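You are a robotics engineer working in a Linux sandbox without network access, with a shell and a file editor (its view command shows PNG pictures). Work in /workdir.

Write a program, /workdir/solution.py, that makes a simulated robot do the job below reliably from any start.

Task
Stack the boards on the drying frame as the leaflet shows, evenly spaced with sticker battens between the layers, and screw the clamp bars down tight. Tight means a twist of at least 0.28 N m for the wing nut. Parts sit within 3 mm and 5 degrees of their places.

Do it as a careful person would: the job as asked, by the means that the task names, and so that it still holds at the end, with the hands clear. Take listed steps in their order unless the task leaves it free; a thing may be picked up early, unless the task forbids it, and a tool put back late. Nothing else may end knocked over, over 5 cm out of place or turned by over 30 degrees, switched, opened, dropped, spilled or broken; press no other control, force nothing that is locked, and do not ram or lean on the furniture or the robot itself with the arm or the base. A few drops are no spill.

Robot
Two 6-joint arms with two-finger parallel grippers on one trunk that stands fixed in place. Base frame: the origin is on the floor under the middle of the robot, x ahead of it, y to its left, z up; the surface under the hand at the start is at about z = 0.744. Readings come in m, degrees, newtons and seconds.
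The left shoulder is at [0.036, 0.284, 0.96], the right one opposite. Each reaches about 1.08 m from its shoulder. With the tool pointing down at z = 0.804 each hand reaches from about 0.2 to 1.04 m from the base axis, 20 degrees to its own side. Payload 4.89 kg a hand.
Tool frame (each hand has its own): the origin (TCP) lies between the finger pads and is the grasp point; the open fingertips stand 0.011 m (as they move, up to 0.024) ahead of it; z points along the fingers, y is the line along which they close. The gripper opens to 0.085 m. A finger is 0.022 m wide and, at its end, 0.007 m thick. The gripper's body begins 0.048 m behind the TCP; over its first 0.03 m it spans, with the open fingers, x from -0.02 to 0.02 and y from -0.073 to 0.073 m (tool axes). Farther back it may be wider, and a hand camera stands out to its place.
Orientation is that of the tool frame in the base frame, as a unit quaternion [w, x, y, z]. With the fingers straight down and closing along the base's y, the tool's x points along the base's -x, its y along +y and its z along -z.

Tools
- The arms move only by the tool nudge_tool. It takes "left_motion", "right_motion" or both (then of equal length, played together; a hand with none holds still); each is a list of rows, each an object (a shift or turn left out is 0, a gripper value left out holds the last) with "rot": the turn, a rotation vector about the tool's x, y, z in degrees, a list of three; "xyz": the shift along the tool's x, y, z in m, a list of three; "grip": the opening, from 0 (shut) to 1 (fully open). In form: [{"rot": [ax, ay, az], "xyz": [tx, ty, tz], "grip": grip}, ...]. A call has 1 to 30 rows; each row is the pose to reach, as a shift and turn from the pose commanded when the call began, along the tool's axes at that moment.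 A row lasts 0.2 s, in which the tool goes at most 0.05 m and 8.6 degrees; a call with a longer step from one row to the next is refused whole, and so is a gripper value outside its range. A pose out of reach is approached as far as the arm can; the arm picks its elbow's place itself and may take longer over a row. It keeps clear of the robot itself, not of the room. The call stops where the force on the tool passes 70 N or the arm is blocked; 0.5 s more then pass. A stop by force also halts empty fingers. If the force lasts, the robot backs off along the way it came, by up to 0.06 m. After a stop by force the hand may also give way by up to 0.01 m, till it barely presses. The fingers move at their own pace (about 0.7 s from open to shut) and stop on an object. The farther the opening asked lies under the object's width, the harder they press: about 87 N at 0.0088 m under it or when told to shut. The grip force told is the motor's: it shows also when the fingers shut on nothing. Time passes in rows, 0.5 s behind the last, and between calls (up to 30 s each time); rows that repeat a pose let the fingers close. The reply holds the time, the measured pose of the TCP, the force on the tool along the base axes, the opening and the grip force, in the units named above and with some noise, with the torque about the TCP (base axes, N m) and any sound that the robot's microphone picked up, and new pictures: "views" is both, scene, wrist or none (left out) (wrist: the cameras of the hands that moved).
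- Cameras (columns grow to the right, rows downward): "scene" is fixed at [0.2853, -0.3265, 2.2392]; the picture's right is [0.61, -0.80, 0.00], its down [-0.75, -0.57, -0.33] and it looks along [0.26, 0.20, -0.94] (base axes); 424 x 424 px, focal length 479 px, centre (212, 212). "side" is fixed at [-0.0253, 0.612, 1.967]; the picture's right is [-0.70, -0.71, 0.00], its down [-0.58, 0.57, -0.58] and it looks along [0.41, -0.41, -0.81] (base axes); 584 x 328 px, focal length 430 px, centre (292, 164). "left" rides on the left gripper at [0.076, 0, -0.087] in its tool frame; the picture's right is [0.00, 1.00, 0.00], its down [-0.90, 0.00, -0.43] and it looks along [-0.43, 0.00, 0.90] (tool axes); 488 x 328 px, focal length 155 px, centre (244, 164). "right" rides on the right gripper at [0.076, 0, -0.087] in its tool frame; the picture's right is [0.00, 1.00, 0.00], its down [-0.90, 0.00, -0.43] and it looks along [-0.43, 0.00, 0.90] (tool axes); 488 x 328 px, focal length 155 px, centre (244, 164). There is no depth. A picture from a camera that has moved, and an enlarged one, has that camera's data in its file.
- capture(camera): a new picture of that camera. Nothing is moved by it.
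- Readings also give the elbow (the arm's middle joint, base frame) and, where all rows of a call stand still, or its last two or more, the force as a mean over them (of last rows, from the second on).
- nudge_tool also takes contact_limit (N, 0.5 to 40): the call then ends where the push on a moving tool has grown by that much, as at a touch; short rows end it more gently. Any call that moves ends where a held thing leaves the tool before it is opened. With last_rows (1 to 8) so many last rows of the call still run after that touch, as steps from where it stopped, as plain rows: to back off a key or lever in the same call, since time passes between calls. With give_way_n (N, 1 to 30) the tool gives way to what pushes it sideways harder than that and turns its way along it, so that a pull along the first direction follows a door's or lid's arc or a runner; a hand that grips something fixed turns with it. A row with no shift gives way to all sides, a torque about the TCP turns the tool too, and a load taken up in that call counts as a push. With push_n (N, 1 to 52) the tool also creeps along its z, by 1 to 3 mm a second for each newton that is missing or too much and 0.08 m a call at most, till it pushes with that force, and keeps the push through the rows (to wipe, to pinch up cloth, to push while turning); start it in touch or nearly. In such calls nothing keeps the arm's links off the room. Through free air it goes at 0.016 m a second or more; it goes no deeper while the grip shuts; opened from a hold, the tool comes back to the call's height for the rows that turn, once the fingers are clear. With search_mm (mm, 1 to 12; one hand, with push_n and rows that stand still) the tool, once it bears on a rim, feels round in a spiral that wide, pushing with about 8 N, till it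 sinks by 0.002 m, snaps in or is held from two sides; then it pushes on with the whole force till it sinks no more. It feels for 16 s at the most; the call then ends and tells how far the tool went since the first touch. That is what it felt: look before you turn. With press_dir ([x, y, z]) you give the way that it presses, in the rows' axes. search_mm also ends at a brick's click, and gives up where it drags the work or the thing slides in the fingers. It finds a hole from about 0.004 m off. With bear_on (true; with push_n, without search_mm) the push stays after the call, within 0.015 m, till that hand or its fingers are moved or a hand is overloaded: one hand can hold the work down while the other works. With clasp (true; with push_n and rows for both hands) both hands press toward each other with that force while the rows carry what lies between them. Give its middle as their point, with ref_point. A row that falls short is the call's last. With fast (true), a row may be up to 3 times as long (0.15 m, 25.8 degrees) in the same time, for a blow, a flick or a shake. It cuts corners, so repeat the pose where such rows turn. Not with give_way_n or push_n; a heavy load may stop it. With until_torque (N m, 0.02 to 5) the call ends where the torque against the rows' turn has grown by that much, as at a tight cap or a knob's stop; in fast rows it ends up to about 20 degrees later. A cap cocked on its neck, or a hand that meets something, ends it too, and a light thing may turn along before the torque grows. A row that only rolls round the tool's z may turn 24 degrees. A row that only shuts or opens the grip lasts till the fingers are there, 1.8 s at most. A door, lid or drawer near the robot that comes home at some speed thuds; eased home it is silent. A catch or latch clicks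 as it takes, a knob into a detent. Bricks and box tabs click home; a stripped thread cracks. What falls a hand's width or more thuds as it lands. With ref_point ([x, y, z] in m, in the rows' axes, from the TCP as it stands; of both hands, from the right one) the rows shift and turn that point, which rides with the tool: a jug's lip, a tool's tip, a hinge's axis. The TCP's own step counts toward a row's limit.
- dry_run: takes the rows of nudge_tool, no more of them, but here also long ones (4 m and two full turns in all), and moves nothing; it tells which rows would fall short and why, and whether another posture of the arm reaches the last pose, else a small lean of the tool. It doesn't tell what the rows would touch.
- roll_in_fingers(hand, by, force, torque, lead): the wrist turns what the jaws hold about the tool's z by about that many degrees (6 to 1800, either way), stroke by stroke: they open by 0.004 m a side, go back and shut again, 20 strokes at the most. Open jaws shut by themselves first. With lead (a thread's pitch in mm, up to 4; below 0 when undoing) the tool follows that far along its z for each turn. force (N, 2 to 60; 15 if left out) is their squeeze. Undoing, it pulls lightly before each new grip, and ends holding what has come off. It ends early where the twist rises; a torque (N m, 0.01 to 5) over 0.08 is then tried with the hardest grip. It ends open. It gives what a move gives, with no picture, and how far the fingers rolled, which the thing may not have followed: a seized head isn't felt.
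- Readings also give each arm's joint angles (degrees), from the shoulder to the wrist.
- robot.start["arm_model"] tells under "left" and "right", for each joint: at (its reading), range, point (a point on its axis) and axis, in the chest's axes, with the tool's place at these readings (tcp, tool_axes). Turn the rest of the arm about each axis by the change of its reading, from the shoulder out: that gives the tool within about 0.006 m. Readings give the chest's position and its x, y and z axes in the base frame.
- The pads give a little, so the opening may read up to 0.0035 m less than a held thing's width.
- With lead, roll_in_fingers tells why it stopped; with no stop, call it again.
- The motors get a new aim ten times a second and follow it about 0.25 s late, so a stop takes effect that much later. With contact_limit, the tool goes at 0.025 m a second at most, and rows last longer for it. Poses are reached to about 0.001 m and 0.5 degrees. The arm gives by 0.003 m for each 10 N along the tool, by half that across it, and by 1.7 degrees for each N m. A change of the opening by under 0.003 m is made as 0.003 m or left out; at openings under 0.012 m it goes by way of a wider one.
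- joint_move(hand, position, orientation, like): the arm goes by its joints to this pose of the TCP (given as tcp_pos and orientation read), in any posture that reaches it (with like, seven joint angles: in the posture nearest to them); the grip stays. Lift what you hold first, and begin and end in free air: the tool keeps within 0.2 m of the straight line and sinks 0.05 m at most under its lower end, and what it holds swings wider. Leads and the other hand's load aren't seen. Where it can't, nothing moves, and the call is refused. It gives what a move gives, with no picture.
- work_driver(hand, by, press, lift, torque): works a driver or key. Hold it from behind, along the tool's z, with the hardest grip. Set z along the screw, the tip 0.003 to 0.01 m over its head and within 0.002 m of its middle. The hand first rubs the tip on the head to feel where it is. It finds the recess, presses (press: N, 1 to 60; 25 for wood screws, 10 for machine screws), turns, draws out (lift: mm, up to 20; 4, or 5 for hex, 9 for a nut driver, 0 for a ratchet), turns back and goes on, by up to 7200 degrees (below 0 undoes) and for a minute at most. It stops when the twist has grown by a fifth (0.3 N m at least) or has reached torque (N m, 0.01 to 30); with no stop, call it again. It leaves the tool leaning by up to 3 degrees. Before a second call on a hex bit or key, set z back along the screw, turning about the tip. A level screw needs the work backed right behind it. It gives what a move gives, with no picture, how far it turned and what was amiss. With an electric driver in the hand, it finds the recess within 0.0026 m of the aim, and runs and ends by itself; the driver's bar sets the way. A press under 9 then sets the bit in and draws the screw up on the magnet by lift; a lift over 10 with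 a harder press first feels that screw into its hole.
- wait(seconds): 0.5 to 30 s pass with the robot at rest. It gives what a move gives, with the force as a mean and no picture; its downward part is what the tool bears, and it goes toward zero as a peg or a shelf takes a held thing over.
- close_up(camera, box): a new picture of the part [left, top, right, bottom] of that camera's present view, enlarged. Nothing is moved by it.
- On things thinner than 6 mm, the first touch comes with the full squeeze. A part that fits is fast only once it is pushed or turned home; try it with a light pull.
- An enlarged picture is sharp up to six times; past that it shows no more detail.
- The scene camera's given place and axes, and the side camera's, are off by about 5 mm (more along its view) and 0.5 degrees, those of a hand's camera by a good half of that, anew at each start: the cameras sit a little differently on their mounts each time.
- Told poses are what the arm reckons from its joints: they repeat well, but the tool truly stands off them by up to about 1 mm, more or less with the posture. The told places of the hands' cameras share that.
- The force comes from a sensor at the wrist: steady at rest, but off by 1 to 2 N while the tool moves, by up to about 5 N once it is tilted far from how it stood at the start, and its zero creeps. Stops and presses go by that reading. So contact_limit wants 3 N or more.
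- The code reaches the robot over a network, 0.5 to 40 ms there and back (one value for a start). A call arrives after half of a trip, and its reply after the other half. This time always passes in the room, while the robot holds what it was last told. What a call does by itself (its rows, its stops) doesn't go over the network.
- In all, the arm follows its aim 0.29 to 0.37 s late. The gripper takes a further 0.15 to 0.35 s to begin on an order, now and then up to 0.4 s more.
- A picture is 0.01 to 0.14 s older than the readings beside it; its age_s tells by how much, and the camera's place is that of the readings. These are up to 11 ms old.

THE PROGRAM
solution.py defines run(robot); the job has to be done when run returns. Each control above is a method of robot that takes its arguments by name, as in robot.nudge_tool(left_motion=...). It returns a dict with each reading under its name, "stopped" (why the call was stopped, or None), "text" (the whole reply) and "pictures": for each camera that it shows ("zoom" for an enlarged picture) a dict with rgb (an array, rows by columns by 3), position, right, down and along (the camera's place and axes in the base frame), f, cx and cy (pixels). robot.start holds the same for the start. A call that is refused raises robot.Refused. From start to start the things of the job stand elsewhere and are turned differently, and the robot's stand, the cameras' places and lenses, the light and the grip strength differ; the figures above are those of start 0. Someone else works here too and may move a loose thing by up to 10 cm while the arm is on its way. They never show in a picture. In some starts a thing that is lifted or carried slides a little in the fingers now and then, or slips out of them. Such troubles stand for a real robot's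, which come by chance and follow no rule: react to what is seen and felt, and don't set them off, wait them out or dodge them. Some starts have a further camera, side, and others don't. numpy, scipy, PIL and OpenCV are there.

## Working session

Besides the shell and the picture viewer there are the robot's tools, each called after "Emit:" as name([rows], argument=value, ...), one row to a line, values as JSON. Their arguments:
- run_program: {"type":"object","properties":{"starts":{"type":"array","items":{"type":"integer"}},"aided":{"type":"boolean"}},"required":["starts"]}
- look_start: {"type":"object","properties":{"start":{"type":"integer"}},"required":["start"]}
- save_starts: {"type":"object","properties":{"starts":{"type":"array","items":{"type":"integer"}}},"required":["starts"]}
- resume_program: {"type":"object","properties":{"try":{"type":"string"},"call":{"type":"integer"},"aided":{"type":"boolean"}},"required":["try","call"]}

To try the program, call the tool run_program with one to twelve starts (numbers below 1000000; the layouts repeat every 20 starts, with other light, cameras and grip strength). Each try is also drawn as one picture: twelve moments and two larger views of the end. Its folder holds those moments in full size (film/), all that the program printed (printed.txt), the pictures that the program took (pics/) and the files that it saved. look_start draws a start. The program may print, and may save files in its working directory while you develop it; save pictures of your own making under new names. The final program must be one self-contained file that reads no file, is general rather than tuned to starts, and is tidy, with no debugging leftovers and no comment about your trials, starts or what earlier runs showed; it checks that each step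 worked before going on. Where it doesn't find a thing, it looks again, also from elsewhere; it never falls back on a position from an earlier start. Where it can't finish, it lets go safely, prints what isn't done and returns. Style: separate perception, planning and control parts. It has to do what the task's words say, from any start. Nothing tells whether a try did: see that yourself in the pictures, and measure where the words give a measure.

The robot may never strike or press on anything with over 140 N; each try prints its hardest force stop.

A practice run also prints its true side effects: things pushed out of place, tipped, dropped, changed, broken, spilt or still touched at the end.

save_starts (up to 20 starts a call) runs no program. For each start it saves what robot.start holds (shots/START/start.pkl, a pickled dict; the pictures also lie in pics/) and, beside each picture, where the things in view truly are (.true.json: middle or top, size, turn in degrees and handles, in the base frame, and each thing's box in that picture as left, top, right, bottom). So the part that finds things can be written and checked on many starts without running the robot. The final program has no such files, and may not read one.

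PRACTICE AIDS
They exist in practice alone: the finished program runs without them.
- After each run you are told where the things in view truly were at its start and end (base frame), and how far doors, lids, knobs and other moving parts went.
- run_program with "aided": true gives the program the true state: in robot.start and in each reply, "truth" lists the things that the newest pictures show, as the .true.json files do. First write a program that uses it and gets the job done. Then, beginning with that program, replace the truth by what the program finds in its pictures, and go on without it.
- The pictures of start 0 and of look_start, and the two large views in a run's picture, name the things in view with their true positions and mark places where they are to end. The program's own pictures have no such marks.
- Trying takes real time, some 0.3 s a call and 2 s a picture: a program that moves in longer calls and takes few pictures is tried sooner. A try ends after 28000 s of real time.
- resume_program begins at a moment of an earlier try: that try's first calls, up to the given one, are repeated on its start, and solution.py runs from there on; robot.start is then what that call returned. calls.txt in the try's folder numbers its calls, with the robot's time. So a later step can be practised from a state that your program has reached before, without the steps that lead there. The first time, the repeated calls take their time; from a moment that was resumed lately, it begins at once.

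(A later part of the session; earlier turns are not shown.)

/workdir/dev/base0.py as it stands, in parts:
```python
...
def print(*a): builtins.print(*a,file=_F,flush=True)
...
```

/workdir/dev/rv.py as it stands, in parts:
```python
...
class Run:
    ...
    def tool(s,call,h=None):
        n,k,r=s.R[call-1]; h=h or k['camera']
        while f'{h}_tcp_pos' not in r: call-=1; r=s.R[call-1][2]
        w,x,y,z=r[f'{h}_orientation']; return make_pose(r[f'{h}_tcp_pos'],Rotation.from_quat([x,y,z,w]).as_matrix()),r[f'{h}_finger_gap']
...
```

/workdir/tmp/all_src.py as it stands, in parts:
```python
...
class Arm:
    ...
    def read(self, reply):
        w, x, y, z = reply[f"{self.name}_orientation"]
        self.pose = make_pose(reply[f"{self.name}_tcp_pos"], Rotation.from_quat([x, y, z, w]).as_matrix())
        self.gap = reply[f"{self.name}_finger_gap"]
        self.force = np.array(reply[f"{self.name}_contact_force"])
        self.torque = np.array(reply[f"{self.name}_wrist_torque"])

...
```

View /workdir/tmp/a.png

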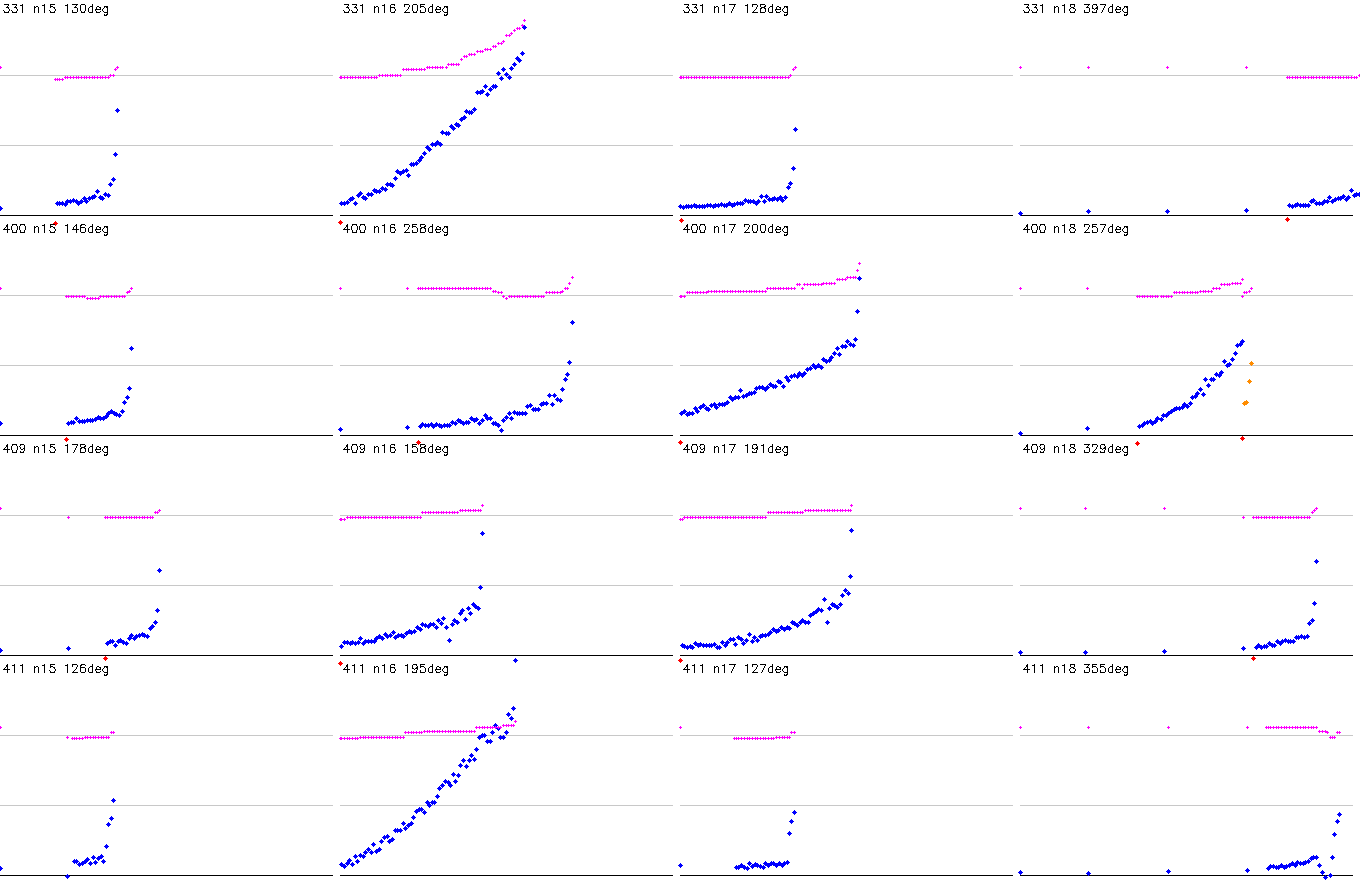

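```bash
cd /workdir && cat > tmp/q11.py <<'EOF'
exec(open('/workdir/dev/rv.py').read())
for d in [d for a in sys.argv[1:] for d in sorted(glob.glob(f'/workdir/runs/{a}*'))]:
    r=Run(d.split('/')[-1]); N={}; cur=None
    def hand(c): return 'left' if 'left_motion' in r.R[c-1][1] else 'right'
    for l in r.out:
        w=l.split()
        if not l.startswith('['): continue
        c=int(w[0][1:])
        if 'SLOT' in l and int(w[3])>14: cur=N[int(w[3])]=dict(n=0,loads=[])
        elif cur is None: continue
        elif '  on rod' in l: h=cur['h']=hand(c); cur['n']+=1; cur['z0']=r.tool(c,h)[0][2,3]; cur['f0']=r.R[c-1][2][h+'_contact_force'][2]; cur['d']=float(re.findall(r'\[([-\d\. e]+)\]mm',l)[0].split()[2]); cur['loads']=[]
        elif '  load' in l: cur['loads'].append(float(re.findall(r'\[([-\d\. e]+)\]mm',l)[0].split()[2]))
        elif '  started' in l: cur['z1']=r.tool(c,h)[0][2,3]; cur['f1']=r.R[c-1][2][h+'_contact_force'][2]
        elif '  pulled' in l: cur['z2']=r.tool(c,h)[0][2,3]; cur['f2']=r.R[c-1][2][h+'_contact_force'][2]
    for k,n in sorted(N.items()): print(d[-3:],k,n['h'][0],n['n'],f"depth {n['d']:.1f} load {n['loads'][0]:.1f} f0 {n['f0']} | sink {(n['z0']-n['z1'])*1e3:.1f} f1 {n['f1']} | pulled {(n['z0']-n['z2'])*1e3:.1f} f2 {n['f2']} | total {n['d']-n['loads'][0]+(n['z0']-n['z1'])*1e3:.1f}")
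EOF
python3 tmp/q11.py 043; grep -n "reach" runs/043_start400/out.txt | cut -c1-330
```

```text
331 15 r 1 depth 4.1 load 0.4 f0 3.7 | sink 0.8 f1 6.7 | pulled 0.7 f2 -1.3 | total 4.5
331 16 r 1 depth 3.3 load -0.4 f0 0.5 | sink 0.7 f1 3.6 | pulled 0.7 f2 -8.7 | total 4.4
331 17 l 1 depth 3.5 load 0.3 f0 0.7 | sink 1.0 f1 5.3 | pulled 0.9 f2 -3.1 | total 4.2
331 18 l 1 depth 3.6 load 0.1 f0 0.3 | sink 1.0 f1 6.0 | pulled 1.0 f2 -8.8 | total 4.5
400 15 r 1 depth 3.0 load -0.5 f0 0.5 | sink 1.0 f1 4.0 | pulled 1.0 f2 -6.0 | total 4.5
400 16 r 1 depth 3.7 load -0.4 f0 0.2 | sink 0.8 f1 3.4 | pulled 0.8 f2 -9.1 | total 4.9
400 17 l 1 depth 3.2 load -0.2 f0 0.1 | sink 1.0 f1 5.4 | pulled 1.0 f2 -5.6 | total 4.4
400 18 l 1 depth 3.4 load -0.2 f0 -0.4 | sink 1.1 f1 2.9 | pulled 1.1 f2 -9.3 | total 4.7
409 15 r 1 depth 2.7 load -0.8 f0 0.9 | sink 1.2 f1 3.6 | pulled 1.2 f2 -5.7 | total 4.7
409 16 l 1 depth 3.3 load -0.3 f0 1.3 | sink 1.0 f1 4.8 | pulled 1.0 f2 -3.7 | total 4.6
409 17 r 1 depth 2.4 load -0.4 f0 1.1 | sink 1.2 f1 3.9 | pulled 1.1 f2 -3.7 | total 4.0
409 18 l 1 depth 2.9 load -0.7 f0 1.9 | sink 1.1 f1 6.3 | pulled 1.1 f2 -6.0 | total 4.7
411 15 r 1 depth 3.1 load -0.4 f0 0.2 | sink 1.1 f1 4.1 | pulled 1.1 f2 -6.4 | total 4.6
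411 16 r 5 depth 3.9 load -0.1 f0 0.3 | sink 0.9 f1 4.7 | pulled 0.9 f2 -8.0 | total 4.9
411 17 r 1 depth 2.9 load 0.2 f0 0.7 | sink 0.8 f1 3.5 | pulled 0.8 f2 -3.9 | total 3.5
411 18 l 1 depth 3.6 load 0.2 f0 -0.6 | sink 1.0 f1 1.7 | pulled 0.9 f2 -8.0 | total 4.4
437:[918 1694s]     ~ left hand out of reach, approached as far as the arm can: row 1 (row 1: the arm can't take that pose from this posture; short by 0.0 m and 3.0 degrees)
438:[922 1699s] SETBACK a pose was out of the left arm's reach [ 0.77   -0.1357  0.9495]
```

```bash
cd /workdir && wc -l src/* && cat src/g_control*
```

```text
    19 src/a_head.py
   161 src/b_geom.py
   269 src/c_models.py
   199 src/d_see.py
   379 src/e_find.py
   401 src/f_plan.py
   316 src/g_control.py
   372 src/h_scout.py
   331 src/i_job.py
  2447 total


# ======================================================================================
# Control
# ======================================================================================

TIMBER_SQUEEZE, NUT_SQUEEZE = 0.0095, 0.006  # how far under a part's width the fingers are told to close
WITHDRAWAL = 0.028  # how far the tool backs off from a part that it has let go
FIXTURE_ROOM = 0.035
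CLEAR_GAP = NUT.width + 0.012  # the fingers pass round a nut's wings
DRIVE_GAP = 0.021  # they stand loosely beside its boss, and push its wings round
BOSS_GAP = NUT.length - NUT_SQUEEZE  # they grip its boss
DRIVE_REACH = fingertip(DRIVE_GAP) + 0.005  # the TCP's height over its underside
SEATED_TWIST = 0.2  # N m; the nut has met its bar
TIGHT_TWIST = 0.6  # on top of what it takes to keep the nut turning; the task asks for 0.28
MOST_TWIST = 2.6  # more would pry the fingers open


class Setback(Exception):
    """A step went wrong in a way that another try may mend."""


class OutOfReach(Setback):
    """The arm could not get to a pose."""


class Dropped(Setback):
    def __init__(self, body):
        super().__init__(f"the {body.kind.name} slipped out of the fingers")
        self.body = body


class Camera:
    def __init__(self, robot, name, arm=None):
        self.robot, self.name, self.arm = robot, name, arm
        self.first = View(robot.start["pictures"][name])
        self.mount = inverse(arm.pose) @ self.first.pose if arm else None
        self.correction = np.eye(4)

    def enlarge(self, middle, share):
        """A new view of that share of the whole picture."""
        half = self.first.size * np.clip(share, 1 / 6, 1) / 2
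        middle = np.clip(middle, half, self.first.size - half)
        box = np.rint([*middle - half, *middle + half]).astype(int).tolist()
        reply = self.robot.close_up(camera=self.name, box=box)
        screens = [Body(jaws_shape(round(self.arm.gap, 3)), self.arm.pose)] if self.arm else []
        return View(reply["pictures"]["zoom"], self.correction, screens)

    def view_of(self, points, margin):
        """A new view that just holds these points and a margin round them."""
        now = self.arm.pose @ self.mount if self.arm else self.first.pose
        whole = self.first.corrected(inverse(self.first.pose) @ now @ self.correction)
        points = np.vstack([points + (*offset, 0) for offset in circle(margin, count=8)])
        pixels = np.clip(whole.project(points), 0, whole.size)
        return self.enlarge((pixels.min(0) + pixels.max(0)) / 2, max(np.ptp(pixels, axis=0) / whole.size))

    def tiles(self):
        return [self.enlarge(self.first.size * corner, 0.54) for corner in itertools.product((0, 1), repeat=2)]


class Arm:
    """One arm: its readings, the pose last commanded (aim), and what it holds, in the tool's axes (load)."""

    def __init__(self, robot, name):
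        self.robot, self.name = robot, name
        self.reach = Reach(robot.start["arm_model"][name], robot.start["chest position"])
        self.read(robot.start)
        self.aim, self.load, self.empty_gap = self.pose, None, 0.0
        self.former_loads = []  # how the load sat each time before it was seen to have slid
        self.anchored = False  # whether the fingers hold a nut that is on its rod
        self.camera = Camera(robot, name, self)
        self.rest_pose = tool_down(self.reach.base + (0.24, 0.38 * self.reach.side, 0.19), 180)

    def read(self, reply):
        w, x, y, z = reply[f"{self.name}_orientation"]
        self.pose = make_pose(reply[f"{self.name}_tcp_pos"], Rotation.from_quat([x, y, z, w]).as_matrix())
        self.gap = reply[f"{self.name}_finger_gap"]
        self.force = np.array(reply[f"{self.name}_contact_force"])
        self.torque = np.array(reply[f"{self.name}_wrist_torque"])

    @property
    def held(self):
        return self.load.carried_by(self.pose)

    def nudge(self, rows, **options):
        """Plays rows; returns why they were cut short, or None."""
        reply = self.robot.nudge_tool(**{f"{self.name}_motion": rows}, **options)
        self.read(reply)
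        self.aim = self.aim @ shift(*rows[-1].get("xyz", ())) @ turn(*rows[-1].get("rot", ()))
        fell_short = "out of reach" in reply["text"]
        if reply["stopped"] or fell_short:
            self.aim = self.pose
        if self.load and (self.gap < self.empty_gap + 0.001 or "left the tool" in reply["text"]):
            lost = self.held
            self.let_go(0.006)
            raise Dropped(lost)
        if fell_short:
            raise OutOfReach(f"a pose was out of the {self.name} arm's reach")
        return reply["stopped"]

    def rows_for(self, path):
        rows, last = [], np.zeros(3)
        for pose in path:
            step = inverse(self.aim) @ pose
            short = rotation_vector(step)
            last = min(short, short - 360 * unit(short), key=lambda rotation: np.linalg.norm(rotation - last))
            rows.append({"xyz": step[:3, 3].tolist(), "rot": last.tolist()})
        return rows

    def can_follow(self, *paths):
        """Asks the robot whether these paths, one after the other, are in reach and clear of itself."""
        poses = [path[int(index)] for path in paths for index in np.linspace(0, len(path) - 1, 30 // len(paths))]
        return "fall short" not in self.robot.dry_run(**{f"{self.name}_motion": self.rows_for(poses)})["text"]

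    def follow(self, path, gap=None, **options):
        for first in range(0, len(path), 29):
            rows = self.rows_for(path[first:first + 29])
            if gap is not None:
                rows[0]["grip"] = gap / FULL_GAP
            stopped = self.nudge(rows + rows[-1:], **options)
            if stopped:
                return stopped
        return None

    def go(self, path, gap=None, **options):
        """Follows a path through free air.

        Rows are relative, so the reckoned aim drifts with the way gone, while a single reading is off by
        the joints' friction: the two are blended.
        """
        way = np.linalg.norm(path[-1][:3, 3] - self.aim[:3, 3])
        stopped = self.follow(path, gap, **options)
        if stopped:
            raise Setback(stopped)
        error = inverse(self.aim) @ self.pose
        self.aim = self.aim @ shift(*min(0.25 + 4 * way, 0.9) * error[:3, 3]) @ turn(*0.2 * rotation_vector(error))

    def move(self, goal, pace=0.04, **options):
        self.go(straight_path(self.aim, goal, pace), **options)

    def lower_to(self, goal, pace, limit=5.0, up=UP):
        """Lowers the tool gently to a pose, past brief touches; returns how far short of it it stops."""
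        short = np.inf
        for _ in range(4):
            touched = self.follow(straight_path(self.aim, goal, pace), contact_limit=limit)
            before, short = short, (self.pose[:3, 3] - goal[:3, 3]) @ up
            self.aim = shift(*short * up) @ goal if touched else goal
            if not touched or short < 0.001 or short > before - 0.0004:
                break
        return short

    def set_gap(self, gap):
        self.nudge([{"grip": min(gap / FULL_GAP, 1.0)}])

    def take(self, body, width):
        self.empty_gap = width - (NUT_SQUEEZE if body.kind is NUT else TIMBER_SQUEEZE)
        self.set_gap(self.empty_gap)
        if not -0.004 < self.gap - width < 0.003:
            self.set_gap(max(self.gap, width) + 0.006)
            raise Setback(f"the fingers did not close on the {body.kind.name}")
        load = body.carried_by(inverse(self.pose))
        self.load, self.former_loads = load.carried_by(shift(y=-load.middle[1])), []

    def let_go(self, slack):
        self.load = None
        self.set_gap(self.gap + 2 * slack)

    def withdraw(self):
        self.move(self.aim @ shift(z=-WITHDRAWAL), pace=0.01)

    def roll(self, angle, swing, sink=0.0, gap=None, **options):
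        """Turns the tool about its own axis, after setting the fingers."""
        count = int(np.ceil(abs(angle) / swing))
        rows = [{"rot": [0, 0, angle * i / count], "xyz": [0, 0, sink * i / count]} for i in range(1, count + 1)]
        return self.nudge(([{"grip": gap / FULL_GAP}] if gap else []) + rows, **options)

    def turn_back(self, angle, gap):
        if self.roll(-angle, 22.5, gap=CLEAR_GAP):
            raise Setback("the hand could not turn back round the nut")
        self.set_gap(gap)

    def wind(self, angle, swing, gap, twist):
        """Screws a nut on, stroke by stroke, till it resists with a twist; returns the angle that is left."""
        while angle > 1:
            if self.reach.roll(self.aim) > LAST_ROLL - 5:
                spare = 0 if gap == BOSS_GAP else 4
                self.turn_back(180 + spare, gap)
                angle += spare
            if not NUT.length - 0.004 < self.gap < DRIVE_GAP + 0.006:
                raise Setback("the fingers are not beside the nut's boss")
            start = self.reach.roll(self.aim)
            stroke = min(angle, LAST_ROLL - start, 22 * swing)
            stopped = self.roll(stroke, swing, stroke / 360 * THREAD_PITCH,
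                                until_torque=np.clip(twist - self.torque[2], 0.4 * twist, twist))
            angle -= self.reach.roll(self.aim) - start
            log("  stroke", round(stroke), round(self.reach.roll(self.pose), 1), self.force, self.torque, self.gap, self.pose[:3, 3])
            if stopped or self.torque[2] > twist:
                break
        return angle

    def run_down(self, angle, gap):
        for _ in range(3):
            if self.torque[2] < SEATED_TWIST:
                angle = self.wind(angle, 22.5, gap, SEATED_TWIST)

    def screw_down(self):
        """Turns a gripped nut onto its bar, and with the hardest grip on in small steps till it goes no further.

        While the stack gives, the twist grows slowly; once the nut is home, it grows steeply.
        """
        self.wind(720, 4, BOSS_GAP, SEATED_TWIST)
        self.set_gap(0.0)
        twists = [SEATED_TWIST] * 6
        try:
            for _ in range(200):
                self.wind(3, 3, 0.0, 1.5 * MOST_TWIST)
                twists.append(self.torque[2])
                turning = ndimage.median_filter(twists[:-4], 3, mode="mirror").max()
                if twists[-1] > min(turning + TIGHT_TWIST, MOST_TWIST):
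                    return
            raise Setback("the wing nut does not get tight")
        finally:
            self.unwind()

    def unwind(self):
        """Eases the twist that the arm has stored, which would turn the frame once nothing steadies it."""
        for _ in range(15):
            if self.torque[2] > 1.5 * SEATED_TWIST:
                self.roll(-3 * self.torque[2], 8)
                log("  unwind", self.torque, self.gap)


class Rig:
    """Both arms, of which one works while the other is parked or steadies the frame."""

    def __init__(self, robot, bench):
        self.bench = bench
        self.arms = [Arm(robot, "right"), Arm(robot, "left")]
        self.working = self.arms[0]

    def arms_by_distance(self, *points):
        return sorted(self.arms, key=lambda arm: np.linalg.norm(points - arm.reach.base, axis=1).sum())

    def route(self, arm, goal):
        """The way over everything on the table. A nut, which would bounce far, is kept low where there is room."""
        bench = self.bench
        short_hop = flat_distance(arm.aim, goal) < 0.4 and max(arm.aim[2, 3], goal[2, 3]) < bench.table + ROD_TOP
        for height in (0.04, 0.08) if short_hop and arm.load and arm.load.kind is NUT else ():
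            low, others = arm.reach.route(arm.aim, goal, bench.table + height, arm.load), bench.neighbours(arm.held)
            if all(room_for_hand(arm.reach, pose, arm.gap, others, bench.table) > 0.015 for pose in low):
                log("  low route", height, len(low))
                return low
        wanted = min(FIXTURE_ROOM, *(self.fixture_room(arm, end) for end in (arm.aim, goal))) - 0.003
        for extra in (0, 0.04, 0.08, 0.12):
            path = arm.reach.route(arm.aim, goal, bench.ceiling + extra, arm.load)
            if all(self.fixture_room(arm, pose) > wanted for pose in path):
                break
        log("  high route", extra) if extra else None
        return path

    def fixture_room(self, arm, pose):
        """How far a hand at a pose, with its wrist and its load, stays from the fixtures."""
        gap, load = (round(arm.gap, 3), [arm.load]) if arm.load else (FULL_GAP, [])
        points = apply(pose, np.vstack([piece.points[::3] for piece in [HOUSING, jaws_shape(gap)] + load]))
        return min((min(body.clearance(points).min(), body.clearance(arm.reach.wrist(pose)).min() - 0.07)
                    for body in self.bench.fixtures), default=np.inf)

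    def reaches(self, arm, goal):
        """Whether the hand gets to a pose, and away from it again."""
        self.make_way(arm)
        back = goal @ shift(z=-WITHDRAWAL)
        return arm.can_follow(self.route(arm, goal), straight_path(back, arm.reach.within(raised(back, 0.15))))

    def make_way(self, arm):
        self.park(*(other for other in self.arms if other is not arm and not other.anchored))
        self.working = arm

    def park(self, *arms):
        for arm in sorted(arms, key=lambda arm: arm is not self.working):
            if flat_distance(arm.pose, arm.rest_pose) > 0.02:
                self.go(arm, arm.rest_pose)

    def travel(self, arm, goal, gap=None):
        self.make_way(arm)
        self.go(arm, goal, gap)

    def go(self, arm, goal, gap=None):
        """Takes the usual route; if the arm can't, it first stands the tool up, or swings it out, and tries again."""
        try:
            arm.go(self.route(arm, goal), gap)
        except OutOfReach:
            aloft = arm.aim[2, 3] > self.bench.ceiling
            for way in [(0, 0, 0.03), (0, 0, 0.1)] + [(0.1, 0, 0.03), (0.2, 0, 0.03), (-0.1, 0, 0)] * int(aloft):
                via = arm.reach.rolled(arm.aim[:3, 3] + way, 0.9 * arm.reach.roll(arm.aim))
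                paths = straight_path(arm.aim, via), arm.reach.route(via, goal, self.bench.ceiling, arm.load)
                if arm.can_follow(*paths):
                    log("DETOUR", way)
                    return arm.go(paths[0] + paths[1], gap)
            raise
        return None

    def hover(self, arm, point, height, yaw=None, back=0.0):
        """Brings a hand's camera over a point, or nearly, with empty fingers out of its way."""
        yaw = heading(arm.aim[:, 0]) if yaw is None else yaw
        for extra in np.arange(0, 0.2, 0.015):
            goal = arm.reach.lookout(point + (height + extra) * UP, yaw, arm.aim, back)
            if self.fixture_room(arm, goal) > FIXTURE_ROOM:
                break
        log("  high hover", extra) if extra else None
        try:
            self.travel(arm, goal)
        except OutOfReach:
            if np.linalg.norm(arm.pose[:3, 3] - goal[:3, 3]) > 0.1:
                raise
        if not arm.load and arm.gap < FULL_GAP - 0.005:
            arm.set_gap(FULL_GAP)
```

```bash
cd /workdir && cat src/i_job*
```

```text
# ======================================================================================
# The job
# ======================================================================================

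TRIES = 12
FIRST_LIFT = 0.004
RUN_DOWN = 4.9 * 360  # takes a started nut to just over its bar, which then cannot tip up under the other nut


class GiveUp(Exception):
    """A step failed again and again."""


class Job:
    def __init__(self, robot):
        self.robot = robot
        self.bench = Bench()
        self.rig = Rig(robot, self.bench)
        self.scout = Scout(robot, self.bench, self.rig)
        self.planner = Planner(self.bench, self.rig)
        self.slack = [slot for slot in SLOTS if slot.kind is NUT]  # the nuts that are still to be tightened

    def work(self):
        self.persist(self.scout.survey)
        for _ in range(4 * len(SLOTS)):
            if not self.bench.open_slots and not self.slack:
                return self.persist(lambda: self.scout.audit(self.rig.working, final=True))
            self.persist(self.advance)
        raise GiveUp("parts do not stay in their places")

    def persist(self, step, *arguments):
        for _ in range(TRIES):
            try:
                if self.rig.working.load:
                    self.put_down(self.rig.working)
                return step(*arguments)
            except (Setback, self.robot.Refused) as setback:
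                reason = str(setback)
                print("Setback:", reason)
                log("SETBACK", reason, self.rig.working.pose[:3, 3])
                if isinstance(setback, Dropped):
                    self.bench.strays.append(setback.body)
                    log("DROPPED", setback.body.position)
        raise GiveUp(reason)

    def advance(self):
        """Fills the next slot, or else tightens the next pair of nuts."""
        if not self.bench.open_slots:
            return self.tighten(max(self.slack, key=self.bench.stands_high))
        for _ in range(6):
            arm = self.fetch()
            if arm is None:
                return None
            slot = self.bench.slot_for(arm.held)
            if self.planner.release(arm, arm.load, slot, arm.aim) is not None:
                return self.screw_on(arm, slot) if slot.kind is NUT else self.place(arm, slot)
            self.put_down(arm)  # it lay awkwardly or in the way
        raise Setback("no part could be taken right side up")

    def fetch(self):
        """Picks up a stray, or else a part for the next slot. Returns the arm, or None if nothing is wanted."""
        bench, traced = self.bench, self.scout.trace_strays()
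        if not bench.open_slots:
            return None
        slot = bench.open_slots[0]
        log("SLOT", SLOTS.index(slot), slot.kind.name)
        strays = [body for body in traced if body in bench.strays or body.kind is slot.kind]
        for body in itertools.chain(strays, self.scout.candidates(slot)):
            body = self.tip_over(body) if lies_on_one_wing(body) and body in bench.loose else body
            arm, grasp = self.planner.grasp(body, bench.slot_for(body))
            drag = self.planner.drag(body) if not grasp or bench.misses_on(body) % 3 == 2 else None
            if drag:
                self.drag_free(body, *drag)
                raise Setback(f"the {body.kind.name} was hemmed in")
            if grasp:
                self.pick(arm, body, grasp)
                return arm
        raise GiveUp(f"no {slot.kind.name} was found that the fingers can get at")

    def tip_over(self, nut):
        """Presses a nut over till the pads can get at both wing tips; returns the nut as it then lies."""
        plan = self.planner.tipping(nut)
        if not plan:
            return nut
        arm, level, tipped = plan
        self.rig.travel(arm, raised(level, 0.03), TIPPING_GAP)
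        self.scout.confirm(arm, nut)
        arm.move(raised(level, 0.01), pace=0.007)
        arm.follow(straight_path(arm.aim, level, 0.0015) + straight_path(level, tipped, 0.001), contact_limit=3)
        log("  TIPPED", delta(tipped, arm.pose), arm.force)
        arm.withdraw()
        nut = self.scout.inspect_nut(arm, nut)
        if not nut:
            raise Setback("the wing nut was lost from sight")
        return nut

    def drag_free(self, body, arm, pose, way):
        self.rig.travel(arm, raised(pose, 0.02), 0.0)
        self.bench.misses = [miss for miss in self.bench.misses if flat_distance(miss, pose) > 0.15]
        self.bench.forget(body)
        self.bench.note_moved(body.carried_by(shift(*way)))
        arm.lower_to(raised(pose, -0.006), 0.002)
        arm.follow([arm.aim] * 3 + straight_path(arm.aim, shift(*way) @ arm.aim, 0.0045), push_n=10)
        log("  dragged", arm.force, delta(pose, arm.pose))
        arm.aim = arm.pose
        arm.withdraw()

    def pick(self, arm, body, grasp):
        self.rig.travel(arm, shift(*0.04 * grasp.way_out) @ grasp.pose, grasp.opening)
        self.bench.misses.append(grasp.pose)
        self.scout.confirm(arm, body)
        try:
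            if arm.lower_to(grasp.pose, 0.0035, up=grasp.way_out) > 0.003:
                raise Setback(f"the fingers met something beside the {body.kind.name}")
            arm.take(body, grasp.width)
        except Setback:
            self.bench.suspect_missing(grasp.pose)
            raise
        self.bench.misses.pop()
        self.bench.forget(body)
        self.bench.vacated.append(body.pose)
        arm.move(raised(arm.aim, FIRST_LIFT), pace=0.002)
        self.scout.check_load(arm)

    def put_down(self, arm):
        self.lift(arm)
        rest, pose = self.planner.resting_place(arm)
        log("  put down", rest.position, pose[:3, 2], round(arm.reach.roll(pose)))
        self.rig.travel(arm, raised(pose, 0.025))
        self.scout.check_load(arm)
        pose = settling_release(arm.load, rest)
        arm.move(raised(pose, 0.012), pace=0.007)
        arm.lower_to(pose, 0.002)
        log("  down", delta(pose, arm.pose), arm.force)
        arm.let_go(release_slack(rest))
        self.bench.note_moved(rest)
        arm.withdraw()

    def lift(self, arm):
        """Lifts a load gently out from among its neighbours, or off the rods; further if it sags."""
        for _ in range(3):
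            near_stack = min(room_between(arm.held, body) for body in self.bench.stack) < 0.025
            height = self.bench.table + (ROD_TOP + 0.005 if near_stack else 0.04) - arm.held.bottom
            if height < 0.004:
                break
            arm.move(raised(arm.aim, height), pace=0.006 if near_stack else 0.012)
            self.scout.check_load(arm)

    def release_pose(self, arm, slot):
        pose = self.planner.release(arm, arm.load, slot, arm.aim)
        if pose is None:
            raise Setback(f"the {slot.kind.name} has turned in the fingers")
        return pose

    def line_up(self, arm, slot, height):
        """Holds the load at a height over its slot, going by how it sits in the fingers there."""
        for _ in range(3):
            arm.move(raised(self.release_pose(arm, slot), height), pace=0.005, contact_limit=12)
            if self.scout.check_load(arm) < 0.003:
                break
        arm.move(raised(self.release_pose(arm, slot), height - 0.003))

    def bring_over(self, arm, slot):
        """Carries a piece of timber to just over its slot, or over the tips of its rods."""
        goal, rods = self.release_pose(arm, slot), ROD_TOP - slot.position[2]
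        inward = shift(*(self.bench.frame.position - goal[:3, 3]) * (0.6, 0.6, 0))
        self.lift(arm)
        self.rig.travel(arm, arm.reach.within(inward @ raised(goal, rods + 0.06)))
        self.scout.check_load(arm)
        self.scout.locate_frame(arm)
        arm.move(raised(self.release_pose(arm, slot), rods + 0.03))
        self.line_up(arm, slot, 0.025 if slot.kind in BOARDS else rods + 0.01)

    def lower_into(self, arm, slot):
        """Lowers a piece of timber till it bears; tells whether that is in its slot."""
        goal = self.release_pose(arm, slot)
        on_rods = raised(goal, ROD_TOP - slot.position[2] - 0.01)
        if slot.kind not in BOARDS and arm.pose[2, 3] > on_rods[2, 3] and arm.lower_to(on_rods, 0.0015) > 0.003:
            log("  no entry", arm.force, arm.torque, delta(on_rods, arm.pose))
            return False
        arm.lower_to(raised(goal, 0.003), 0.005, limit=8)
        short = arm.lower_to(goal, 0.001)
        log("  seat", round(short, 4), arm.force, arm.torque, delta(goal, arm.pose))
        return short < 0.007

    def place(self, arm, slot):
        distance, angle = offset_from(self.bench.target(slot).carried_by(shift(z=FIRST_LIFT)), arm.held)
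        nearly_there = distance < (0.02 if slot.kind in BOARDS else 0.005) and angle < 5  # on its rods, not beside them
        for _ in range(3):
            if nearly_there:
                self.line_up(arm, slot, 0.007)
            else:
                self.bring_over(arm, slot)
            if self.lower_into(arm, slot):
                arm.let_go(0.0025)
                self.bench.filled[slot] = slot
                arm.withdraw()
                return self.scout.audit(arm)
        self.bench.strays.append(self.bench.target(slot))  # another piece may have fallen there
        raise Setback(f"the {slot.kind.name} does not go down into its place")

    def screw_on(self, arm, slot):
        """Starts the held nut on its rod and runs it down to just over the clamp bar."""
        if not any(self.set_on_rod(arm, slot) and self.start_thread(arm) for _ in range(6)):
            raise Setback("the wing nut does not take to its thread")
        nut, reach = arm.held, arm.load.position[2]
        axis = arm.reach.rolled(nut.position + reach * UP, arm.reach.roll(arm.pose))
        arm.let_go(0.0055)
        try:
            arm.move(axis @ shift(z=reach - DRIVE_REACH))
            arm.turn_back(90, DRIVE_GAP)
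            arm.run_down(RUN_DOWN, DRIVE_GAP)
        finally:
            self.leave_nut(arm, slot)

    def leave_nut(self, arm, slot):
        """Notes whether a nut has got down to its bar, and takes the fingers off it."""
        height = arm.pose[2, 3] - DRIVE_REACH - self.bench.target(slot).position[2]
        self.bench.filled[slot] = slot.carried_by(shift(z=height if height > HIGH_ON_ROD else -STACK_GIVE))
        arm.anchored = False
        arm.set_gap(CLEAR_GAP)
        arm.withdraw()

    def set_on_rod(self, arm, slot):
        """Lowers the held nut onto the tip of its rod; tells whether it sits square there."""
        self.lift(arm)
        self.rig.travel(arm, raised(self.release_pose(arm, slot), 0.03))
        self.scout.check_load(arm)
        if not self.scout.sight_rod(arm, slot):
            self.rig.hover(arm, self.bench.target(slot).position, 0.2)
            self.scout.locate_frame(arm)
            return False
        goal = self.release_pose(arm, slot)
        arm.move(raised(goal, 0.012))
        for _ in range(3):
            arm.move(raised(goal, 0.003), pace=0.004)
            short = arm.lower_to(raised(goal, -0.006), 0.001, limit=4)
            log("  on rod", arm.force, delta(goal, arm.pose))
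            self.scout.check_load(arm)
            log("  tilt", np.degrees(arm.held.pose[:3, 2] @ goal[:3, :2]))
            if angle_between(arm.held.pose[:3, 2], UP) < 2:
                return 0.001 < short < 0.006
            goal = shift(*-WING_TIP_HEIGHT * arm.held.pose[:2, 2]) @ goal  # its underside has swung toward the rod
        return False

    def start_thread(self, arm):
        """Turns the held nut onto its rod; tells whether it then withstands a light pull."""
        axis = (arm.load.position * (1, 1, 0)).tolist()
        crossed = arm.roll(LAST_ROLL - FIRST_ROLL, 8.4, ref_point=axis,
                           push_n=max(arm.force[2], -2) + 4, until_torque=SEATED_TWIST)
        log("  started", arm.force, arm.torque, arm.pose[:3, 3])
        if crossed:
            arm.roll(FIRST_ROLL - 5 - arm.reach.roll(arm.pose), 8.55, ref_point=axis)
        started = arm.aim = raised(arm.aim, arm.pose[2, 3] - arm.aim[2, 3])
        arm.follow(straight_path(started, raised(started, 0.0045), 0.001))
        log("  pulled", arm.force, arm.torque, arm.pose[:3, 3])
        if arm.pose[2, 3] - started[2, 3] > 0.0017:
            return False
        arm.move(raised(started, 0.0013), pace=0.0015)
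        return True

    def tighten(self, first):
        """Tightens a nut and the one across the frame, while each hand steadies the frame for the other.

        A nut that was left high on its rod is only run down.
        """
        bench, only_run_down = self.bench, self.bench.stands_high(first)
        across = max(SLOTS[-4:], key=lambda slot: flat_distance(slot.pose, first.pose))
        slots = dict(zip(self.rig.arms, sorted((first, across), key=lambda slot: bench.target(slot).position[1])))
        arms = sorted(slots, key=lambda arm: arm is not self.rig.working)
        self.rig.hover(arms[0], bench.frame.position, ROD_TOP + 0.22)
        self.scout.locate_frame(arms[0])
        try:
            nuts = [self.grip_boss(arm, slots[arm]) for arm in arms]
            for arm, nut in zip(arms, nuts):
                slot = slots[arm]
                log("TIGHTEN", SLOTS.index(slot), arm.name, nut.position[2] - bench.target(slot).position[2])
                if bench.stands_high(slot):
                    arm.run_down(360 * (nut.position[2] - bench.target(slot).position[2]) / THREAD_PITCH, BOSS_GAP)
                elif slot in self.slack and not only_run_down:
                    arm.screw_down()
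                    self.slack.remove(slot)
        finally:
            for arm in arms:
                if arm.anchored:
                    self.leave_nut(arm, slots[arm])

    def grip_boss(self, arm, slot):
        """Closes the fingers on the boss of a nut on its rod; returns the nut."""
        bench = self.bench
        self.rig.hover(arm, bench.target(slot).position, 0.16, back=arm.camera.mount[0, 3])
        nut = self.scout.nut_on_rod(arm, slot, bench.filled[slot].position[2])
        if not nut:
            bench.strays.append(bench.filled.pop(slot).carried_by(bench.frame.pose))
            self.slack += [slot] * (slot not in self.slack)
            raise Setback("a wing nut is not on its rod as it was left")
        roll = wrap(arm.reach.roll(nut.pose @ turn(x=180)) + 90 + 50, 180) - 50
        pose = arm.reach.rolled(nut.position + DRIVE_REACH * UP, roll)
        self.rig.travel(arm, raised(pose, 0.025), CLEAR_GAP)
        if arm.lower_to(pose, 0.004) > 0.003:
            raise Setback("the fingers met something beside the wing nut")
        arm.anchored = True
        arm.set_gap(BOSS_GAP)
        return nut

    def leave(self):
        """Puts down what is still held and takes the hands away."""
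        try:
            self.persist(self.rig.park, *self.rig.arms)
        except GiveUp as reason:
            print("The hands could not be cleared:", reason)

    def report(self):
        missing = [slot.kind.name for slot in self.bench.open_slots]
        if missing or self.slack:
            print(f"Not done. Not in place: {', '.join(missing) or 'nothing'}. Wing nuts not tight: {len(self.slack)}.")
        else:
            print("The stack is built and all wing nuts are tight.")


def run(robot):
    job = Job(robot)
    try:
        job.work()
    except GiveUp as reason:
        print("Giving up:", reason)
        log("GIVEUP", reason)
    job.leave()
    job.report()
```

```bash
cd /workdir && ls; ls runs 2>/dev/null | tail -5; cat dev/build.sh dev/final.sh; cat dev/S dev/L; cat dev/tq.py
```

```text
__pycache__
dev
pics
runs
shots
solution.py
src
start0
tmp
042_start416
043_start331
043_start400
043_start409
043_start411
#!/bin/bash
cd /workdir; cat src/*.py dev/debug.py $1 > solution.py; python3 -c "import solution"
#!/bin/bash
# final.sh [out] : the clean build
cd /workdir; out=${1:-solution.py}
cat src/*.py | grep -v '^ *log(' | python3 -c "
import sys,re
sys.stdout.write(re.sub(r'\n{4,}','\n\n\n',sys.stdin.read()))" > $out
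python3 -m py_compile $out; awk 'length>120 {print FILENAME": "FNR": "length": "$0}' $out; python3 -m pyflakes $out 2>&1 | head; grep -n "log(\|delta(" $out | grep -v np.log; wc -l $out
#!/bin/bash
# S runprefix : key events
for d in /workdir/runs/$1*; do echo "== $(basename $d)"; grep -a "SETBACK\|GIVEUP\|DROPPED\|leant\|crack\|REFUSED\|Error\|no entry\|END\|thud\|passed 70\|blocked" $d/out.txt | sed 's/np.float64//g; s/  */ /g' | cut -c1-${2:-130} | head -${3:-14}; tail -1 $d/printed.txt | cut -c1-120; done
#!/bin/bash
# L run from to [width]
awk -v a=$2 -v b=$3 '{n=substr($1,2)+0} n>=a&&n<=b' /workdir/runs/$1/out.txt | grep -v "${SKIP:-would fall short\|RESULT}" | sed 's/np.float64//g; s/  */ /g' | cut -c1-${4:-170}
# tq.py runs : twist against turned angle for each nut (grey lines each 1 N m; magenta = finger gap)
import sys,glob,re,cv2,numpy as np
D=[d for a in sys.argv[1:] for d in sorted(glob.glob(f'/workdir/runs/{a}*'))]; W,H=340,min(220,1300//len(D)); K=(H-10)/3.0
im=np.full((H*len(D),W*4,3),255,np.uint8)
for r,d in enumerate(D):
    N={}; cur=None
    for l in open(d+'/out.txt'):
        w=l.split()
        if 'TIGHTEN' in l: cur=N.setdefault(int(w[3]),dict(a=0,n=-1,P=[])); cur['n']+=1; last=None
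        elif cur and '  stroke' in l:
            roll=float(w[4]); T=float(re.findall(r'\[([-\d\. e]+)\]',l)[1].split()[2]); g=float(re.findall(r'\] (0\.\d+) \[',l)[0])
            cur['a']+=0 if last is None else (roll-last+20)%180-20; last=roll; cur['P'].append((cur['a'],T,2 if stopped else cur['n'],g))
        stopped='~' in l
    for k,n in N.items():
        x0,y0=(k-15)*W,(r+1)*H-5
        for t,c in((0,(0,0,0)),(1,(200,200,200)),(2,(200,200,200))): cv2.line(im,(x0,int(y0-t*K)),(x0+W-8,int(y0-t*K)),c)
        for a,T,j,g in n['P']:
            cv2.circle(im,(int(x0+a*0.9),int(y0-T*K)),2,[(255,0,0),(0,140,255),(0,0,255),(255,0,255),(0,0,0)][min(j,4)],-1)
            cv2.circle(im,(int(x0+a*0.9),int(y0-(2+(g-0.017)*100)*K)),1,(255,0,255),-1)
        cv2.putText(im,f"{d[-3:]} n{k} {n['a']:.0f}deg",(x0+2,r*H+12),0,0.4,(0,0,0))
cv2.imwrite('/workdir/tmp/a.png',im)
```

```bash
cd /workdir && python3 dev/tq.py 043; sed -n 425,460p runs/043_start400/out.txt | sed 's/np.float64//g; s/  */ /g' | cut -c1-260; cat dev/debug.py
```

```text
[906 1682s] stroke 3 50.7 [ 0.5 3. -0.2] [ 0.01 -0.38 0.79] 0.018 [0.5388 0.0615 0.9215]
[907 1683s] stroke 3 53.6 [ 4.4 0.7 -0.3] [0.38 0.49 0.87] 0.018 [0.5392 0.062 0.9215]
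[908 1684s] stroke 3 56.5 [ 5.1 0.3 -0.5] [0.31 0.17 0.85] 0.018 [0.5388 0.062 0.9215]
[909 1684s] stroke 3 59.4 [ 3.4 2.6 -0.1] [-0.35 -0.41 0.9 ] 0.0185 [0.5388 0.0615 0.9215]
[910 1685s] stroke 3 62.2 [2.3 2.1 3. ] [0.69 0.73 1.05] 0.0185 [0.5389 0.0619 0.9215]
[911 1686s] stroke 3 65.2 [ 1.2 4.6 -0.8] [-0.5 -0.46 1. ] 0.0185 [0.5389 0.0617 0.9215]
[912 1687s] stroke 3 68.2 [ 1.5 3.4 -0.6] [-0.61 -0.6 1.01] 0.0185 [0.5395 0.0626 0.9214]
[913 1688s] stroke 3 71.1 [ 1.7 3.7 -0.7] [-0.65 -0.61 1.08] 0.0187 [0.5397 0.0622 0.9214]
[914 1689s] stroke 3 74.1 [2.2 4.4 0.5] [-0.41 -0.21 1.17] 0.0187 [0.5395 0.0628 0.9214]
[915 1690s] stroke 3 76.7 [4.5 3.6 0.3] [-0.68 -0.41 1.28] 0.0187 [0.5393 0.0625 0.9214]
[916 1690s] stroke 3 79.8 [1.7 5.1 1.3] [-0.22 -0.19 1.3 ] 0.0187 [0.5395 0.0623 0.9214]
[917 1691s] stroke 3 82.7 [2.7 3.7 0.6] [-0.3 -0.17 1.33] 0.0192 [0.5394 0.0627 0.9214]
[918 1694s] ~ left hand out of reach, approached as far as the arm can: row 1 (row 1: the arm can't take that pose from this posture; short by 0.0 m and 3.0 degrees)
[922 1699s] SETBACK a pose was out of the left arm's reach [ 0.77 -0.1357 0.9495]
[927 1711s] frame 0.83 0.85 [ 2. -0.7 0. ]mm [ 0. 0. -0.09]deg
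[929 1713s] nut on rod 1.0 [-0.6 -0.1 0. ]mm [ 0. 0. 78.92]deg
[936 1730s] nut on rod 1.0 [-0.9 0.1 0. ]mm [ 0. 0. -76.95]deg
[939 1739s] TIGHTEN 15 right -0.0009999999999998899
[940 1747s] stroke 88 15.1 [ 2.5 -2.6 0.6] [-0.01 0.08 0.16] 0.018 [ 0.7707 -0.1364 0.9216]
[941 1754s] ~ stopped in row 19 (right hand): the torque grew by the amount asked; the commanded pose is now the measured one
[941 1754s] stroke 75 88.7 [ 0.5 0.1 -0.4] [-0.02 0.07 -0.06] 0.0168 [ 0.7704 -0.136 0.9214]
[945 1762s] stroke 7 -88.8 [ 1.3 0.3 -0.4] [-0.08 0.06 0.16] 0.0168 [ 0.7704 -0.1358 0.9214]
[946 1762s] stroke 3 -85.7 [-0.1 -0.2 -0.6] [ 0.01 -0.05 0.18] 0.0168 [ 0.7704 -0.1358 0.9214]
[947 1763s] stroke 3 -82.9 [ 0.6 -0.2 -0.3] [0.04 0.02 0.18] 0.0168 [ 0.7705 -0.1358 0.9214]
[948 1764s] stroke 3 -79.8 [ 0.9 -0.5 -0.2] [0.07 0.04 0.23] 0.0168 [ 0.7705 -0.1358 0.9214]
[949 1765s] stroke 3 -76.9 [ 0.4 -0.5 0.1] [0.04 0.08 0.19] 0.0168 [ 0.7705 -0.1358 0.9214]
[950 1766s] stroke 3 -73.7 [-0.1 -0.2 0. ] [-0.01 0.02 0.2 ] 0.0168 [ 0.7705 -0.1358 0.9213]
[951 1767s] stroke 3 -70.9 [ 0. -0.6 -0.4] [0.05 0.01 0.2 ] 0.0168 [ 0.7705 -0.1358 0.9213]
[952 1768s] stroke 3 -67.8 [ 0.7 -0.2 -0.4] [0. 0.06 0.21] 0.0165 [ 0.7706 -0.1358 0.9213]
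[953 1768s] stroke 3 -64.7 [ 0.6 -0.2 -0.6] [0. 0.05 0.21] 0.0165 [ 0.7706 -0.1358 0.9213]
[954 1769s] stroke 3 -61.9 [ 0.5 0. -0.1] [-0.05 0.02 0.21] 0.0165 [ 0.7706 -0.1358 0.9213]
[955 1770s] stroke 3 -58.9 [-0.1 -0.5 0. ] [0.02 0.01 0.22] 0.0165 [ 0.7707 -0.1358 0.9213]
[956 1771s] stroke 3 -55.6 [-0.1 -0.1 0. ] [-0.06 0.02 0.25] 0.0165 [ 0.7707 -0.1358 0.9213]
[957 1772s] stroke 3 -52.9 [ 0.7 -0.4 -0.3] [0.01 0.08 0.24] 0.0168 [ 0.7707 -0.1358 0.9213]
[958 1773s] stroke 3 -49.9 [ 0.1 -0.4 -0.4] [ 0.05 -0.02 0.24] 0.0168 [ 0.7707 -0.1358 0.9213]
[959 1774s] stroke 3 -46.9 [ 0.2 -0.4 -0.4] [0. 0.01 0.26] 0.0168 [ 0.7708 -0.1358 0.9213]


# ---- development wrapper ----
import pickle as _pickle, time as _time, traceback as _tb
np.set_printoptions(precision=4, suppress=True, linewidth=220, legacy='1.25')
_OUT=None; _REC=[]; _CLOCK=[0]
def log(*a): print(f'[{len(_REC)} {_CLOCK[0]:.0f}s]',*a,file=_OUT,flush=True)
def delta(a,b):
    d=inverse(a)@b; return f'{np.round(d[:3,3]*1000,1)}mm {np.round(rotation_vector(d),2)}deg'
class _Rec:
    def __init__(s,robot): s._r=robot; s.start=robot.start; s.Refused=robot.Refused
    def __getattr__(s,n):
        def f(**k):
            try: r=getattr(s._r,n)(**k)
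            except s.Refused as e:
                _REC.append((n,k,str(e))); log('REFUSED',n,e); raise
            q=dict(r); q['pictures']={c:{a:b for a,b in p.items() if a!='rgb'} for c,p in r.get('pictures',{}).items()}
            _REC.append((n,k,q)); _CLOCK[0]=r.get('clock',_CLOCK[0])
            x=[l for l in r['text'].split('\n') if not l.startswith(('left_','right_','chest','clock')) and 'joints allow' not in l and 'mean' not in l and 'stops so far' not in l]
            if n!='close_up' and x and 'every row' not in r['text']: log('    ~',' | '.join(x).replace("the force on the tool changed by as much as was asked; the commanded pose now lies on the row's line, as far along as the tool got","touch")[:260])
            return r
        return f
_run=run
def run(robot):
    global _OUT
    if not getattr(robot,'replaying',0) is True: _OUT=open('out.txt','w')
    t=_time.time()
    try: _run(_Rec(robot))
    except Exception:
        log(_tb.format_exc()); raise
    finally:
        log('END real',round(_time.time()-t),'cpu',round(_time.process_time()))
        if _OUT: _pickle.dump((robot.start,_REC),open('rec.pkl','wb'))
def _creep(job,view):
    b=job.bench; out=[]
    for slot in SLOTS[10:13]:
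        t=b.target(slot); o=[b.frame]+[b.target(x) for x in b.filled if x is not slot]
        d=inverse(t.pose)@refit(view,t,(0.003,0.002,0,0,0,1),o).body.pose; out.append((round(d[0,3]*1e3,1),round(d[1,3]*1e3,1),round(rotation_vector(d)[2],1)))
    return out
```

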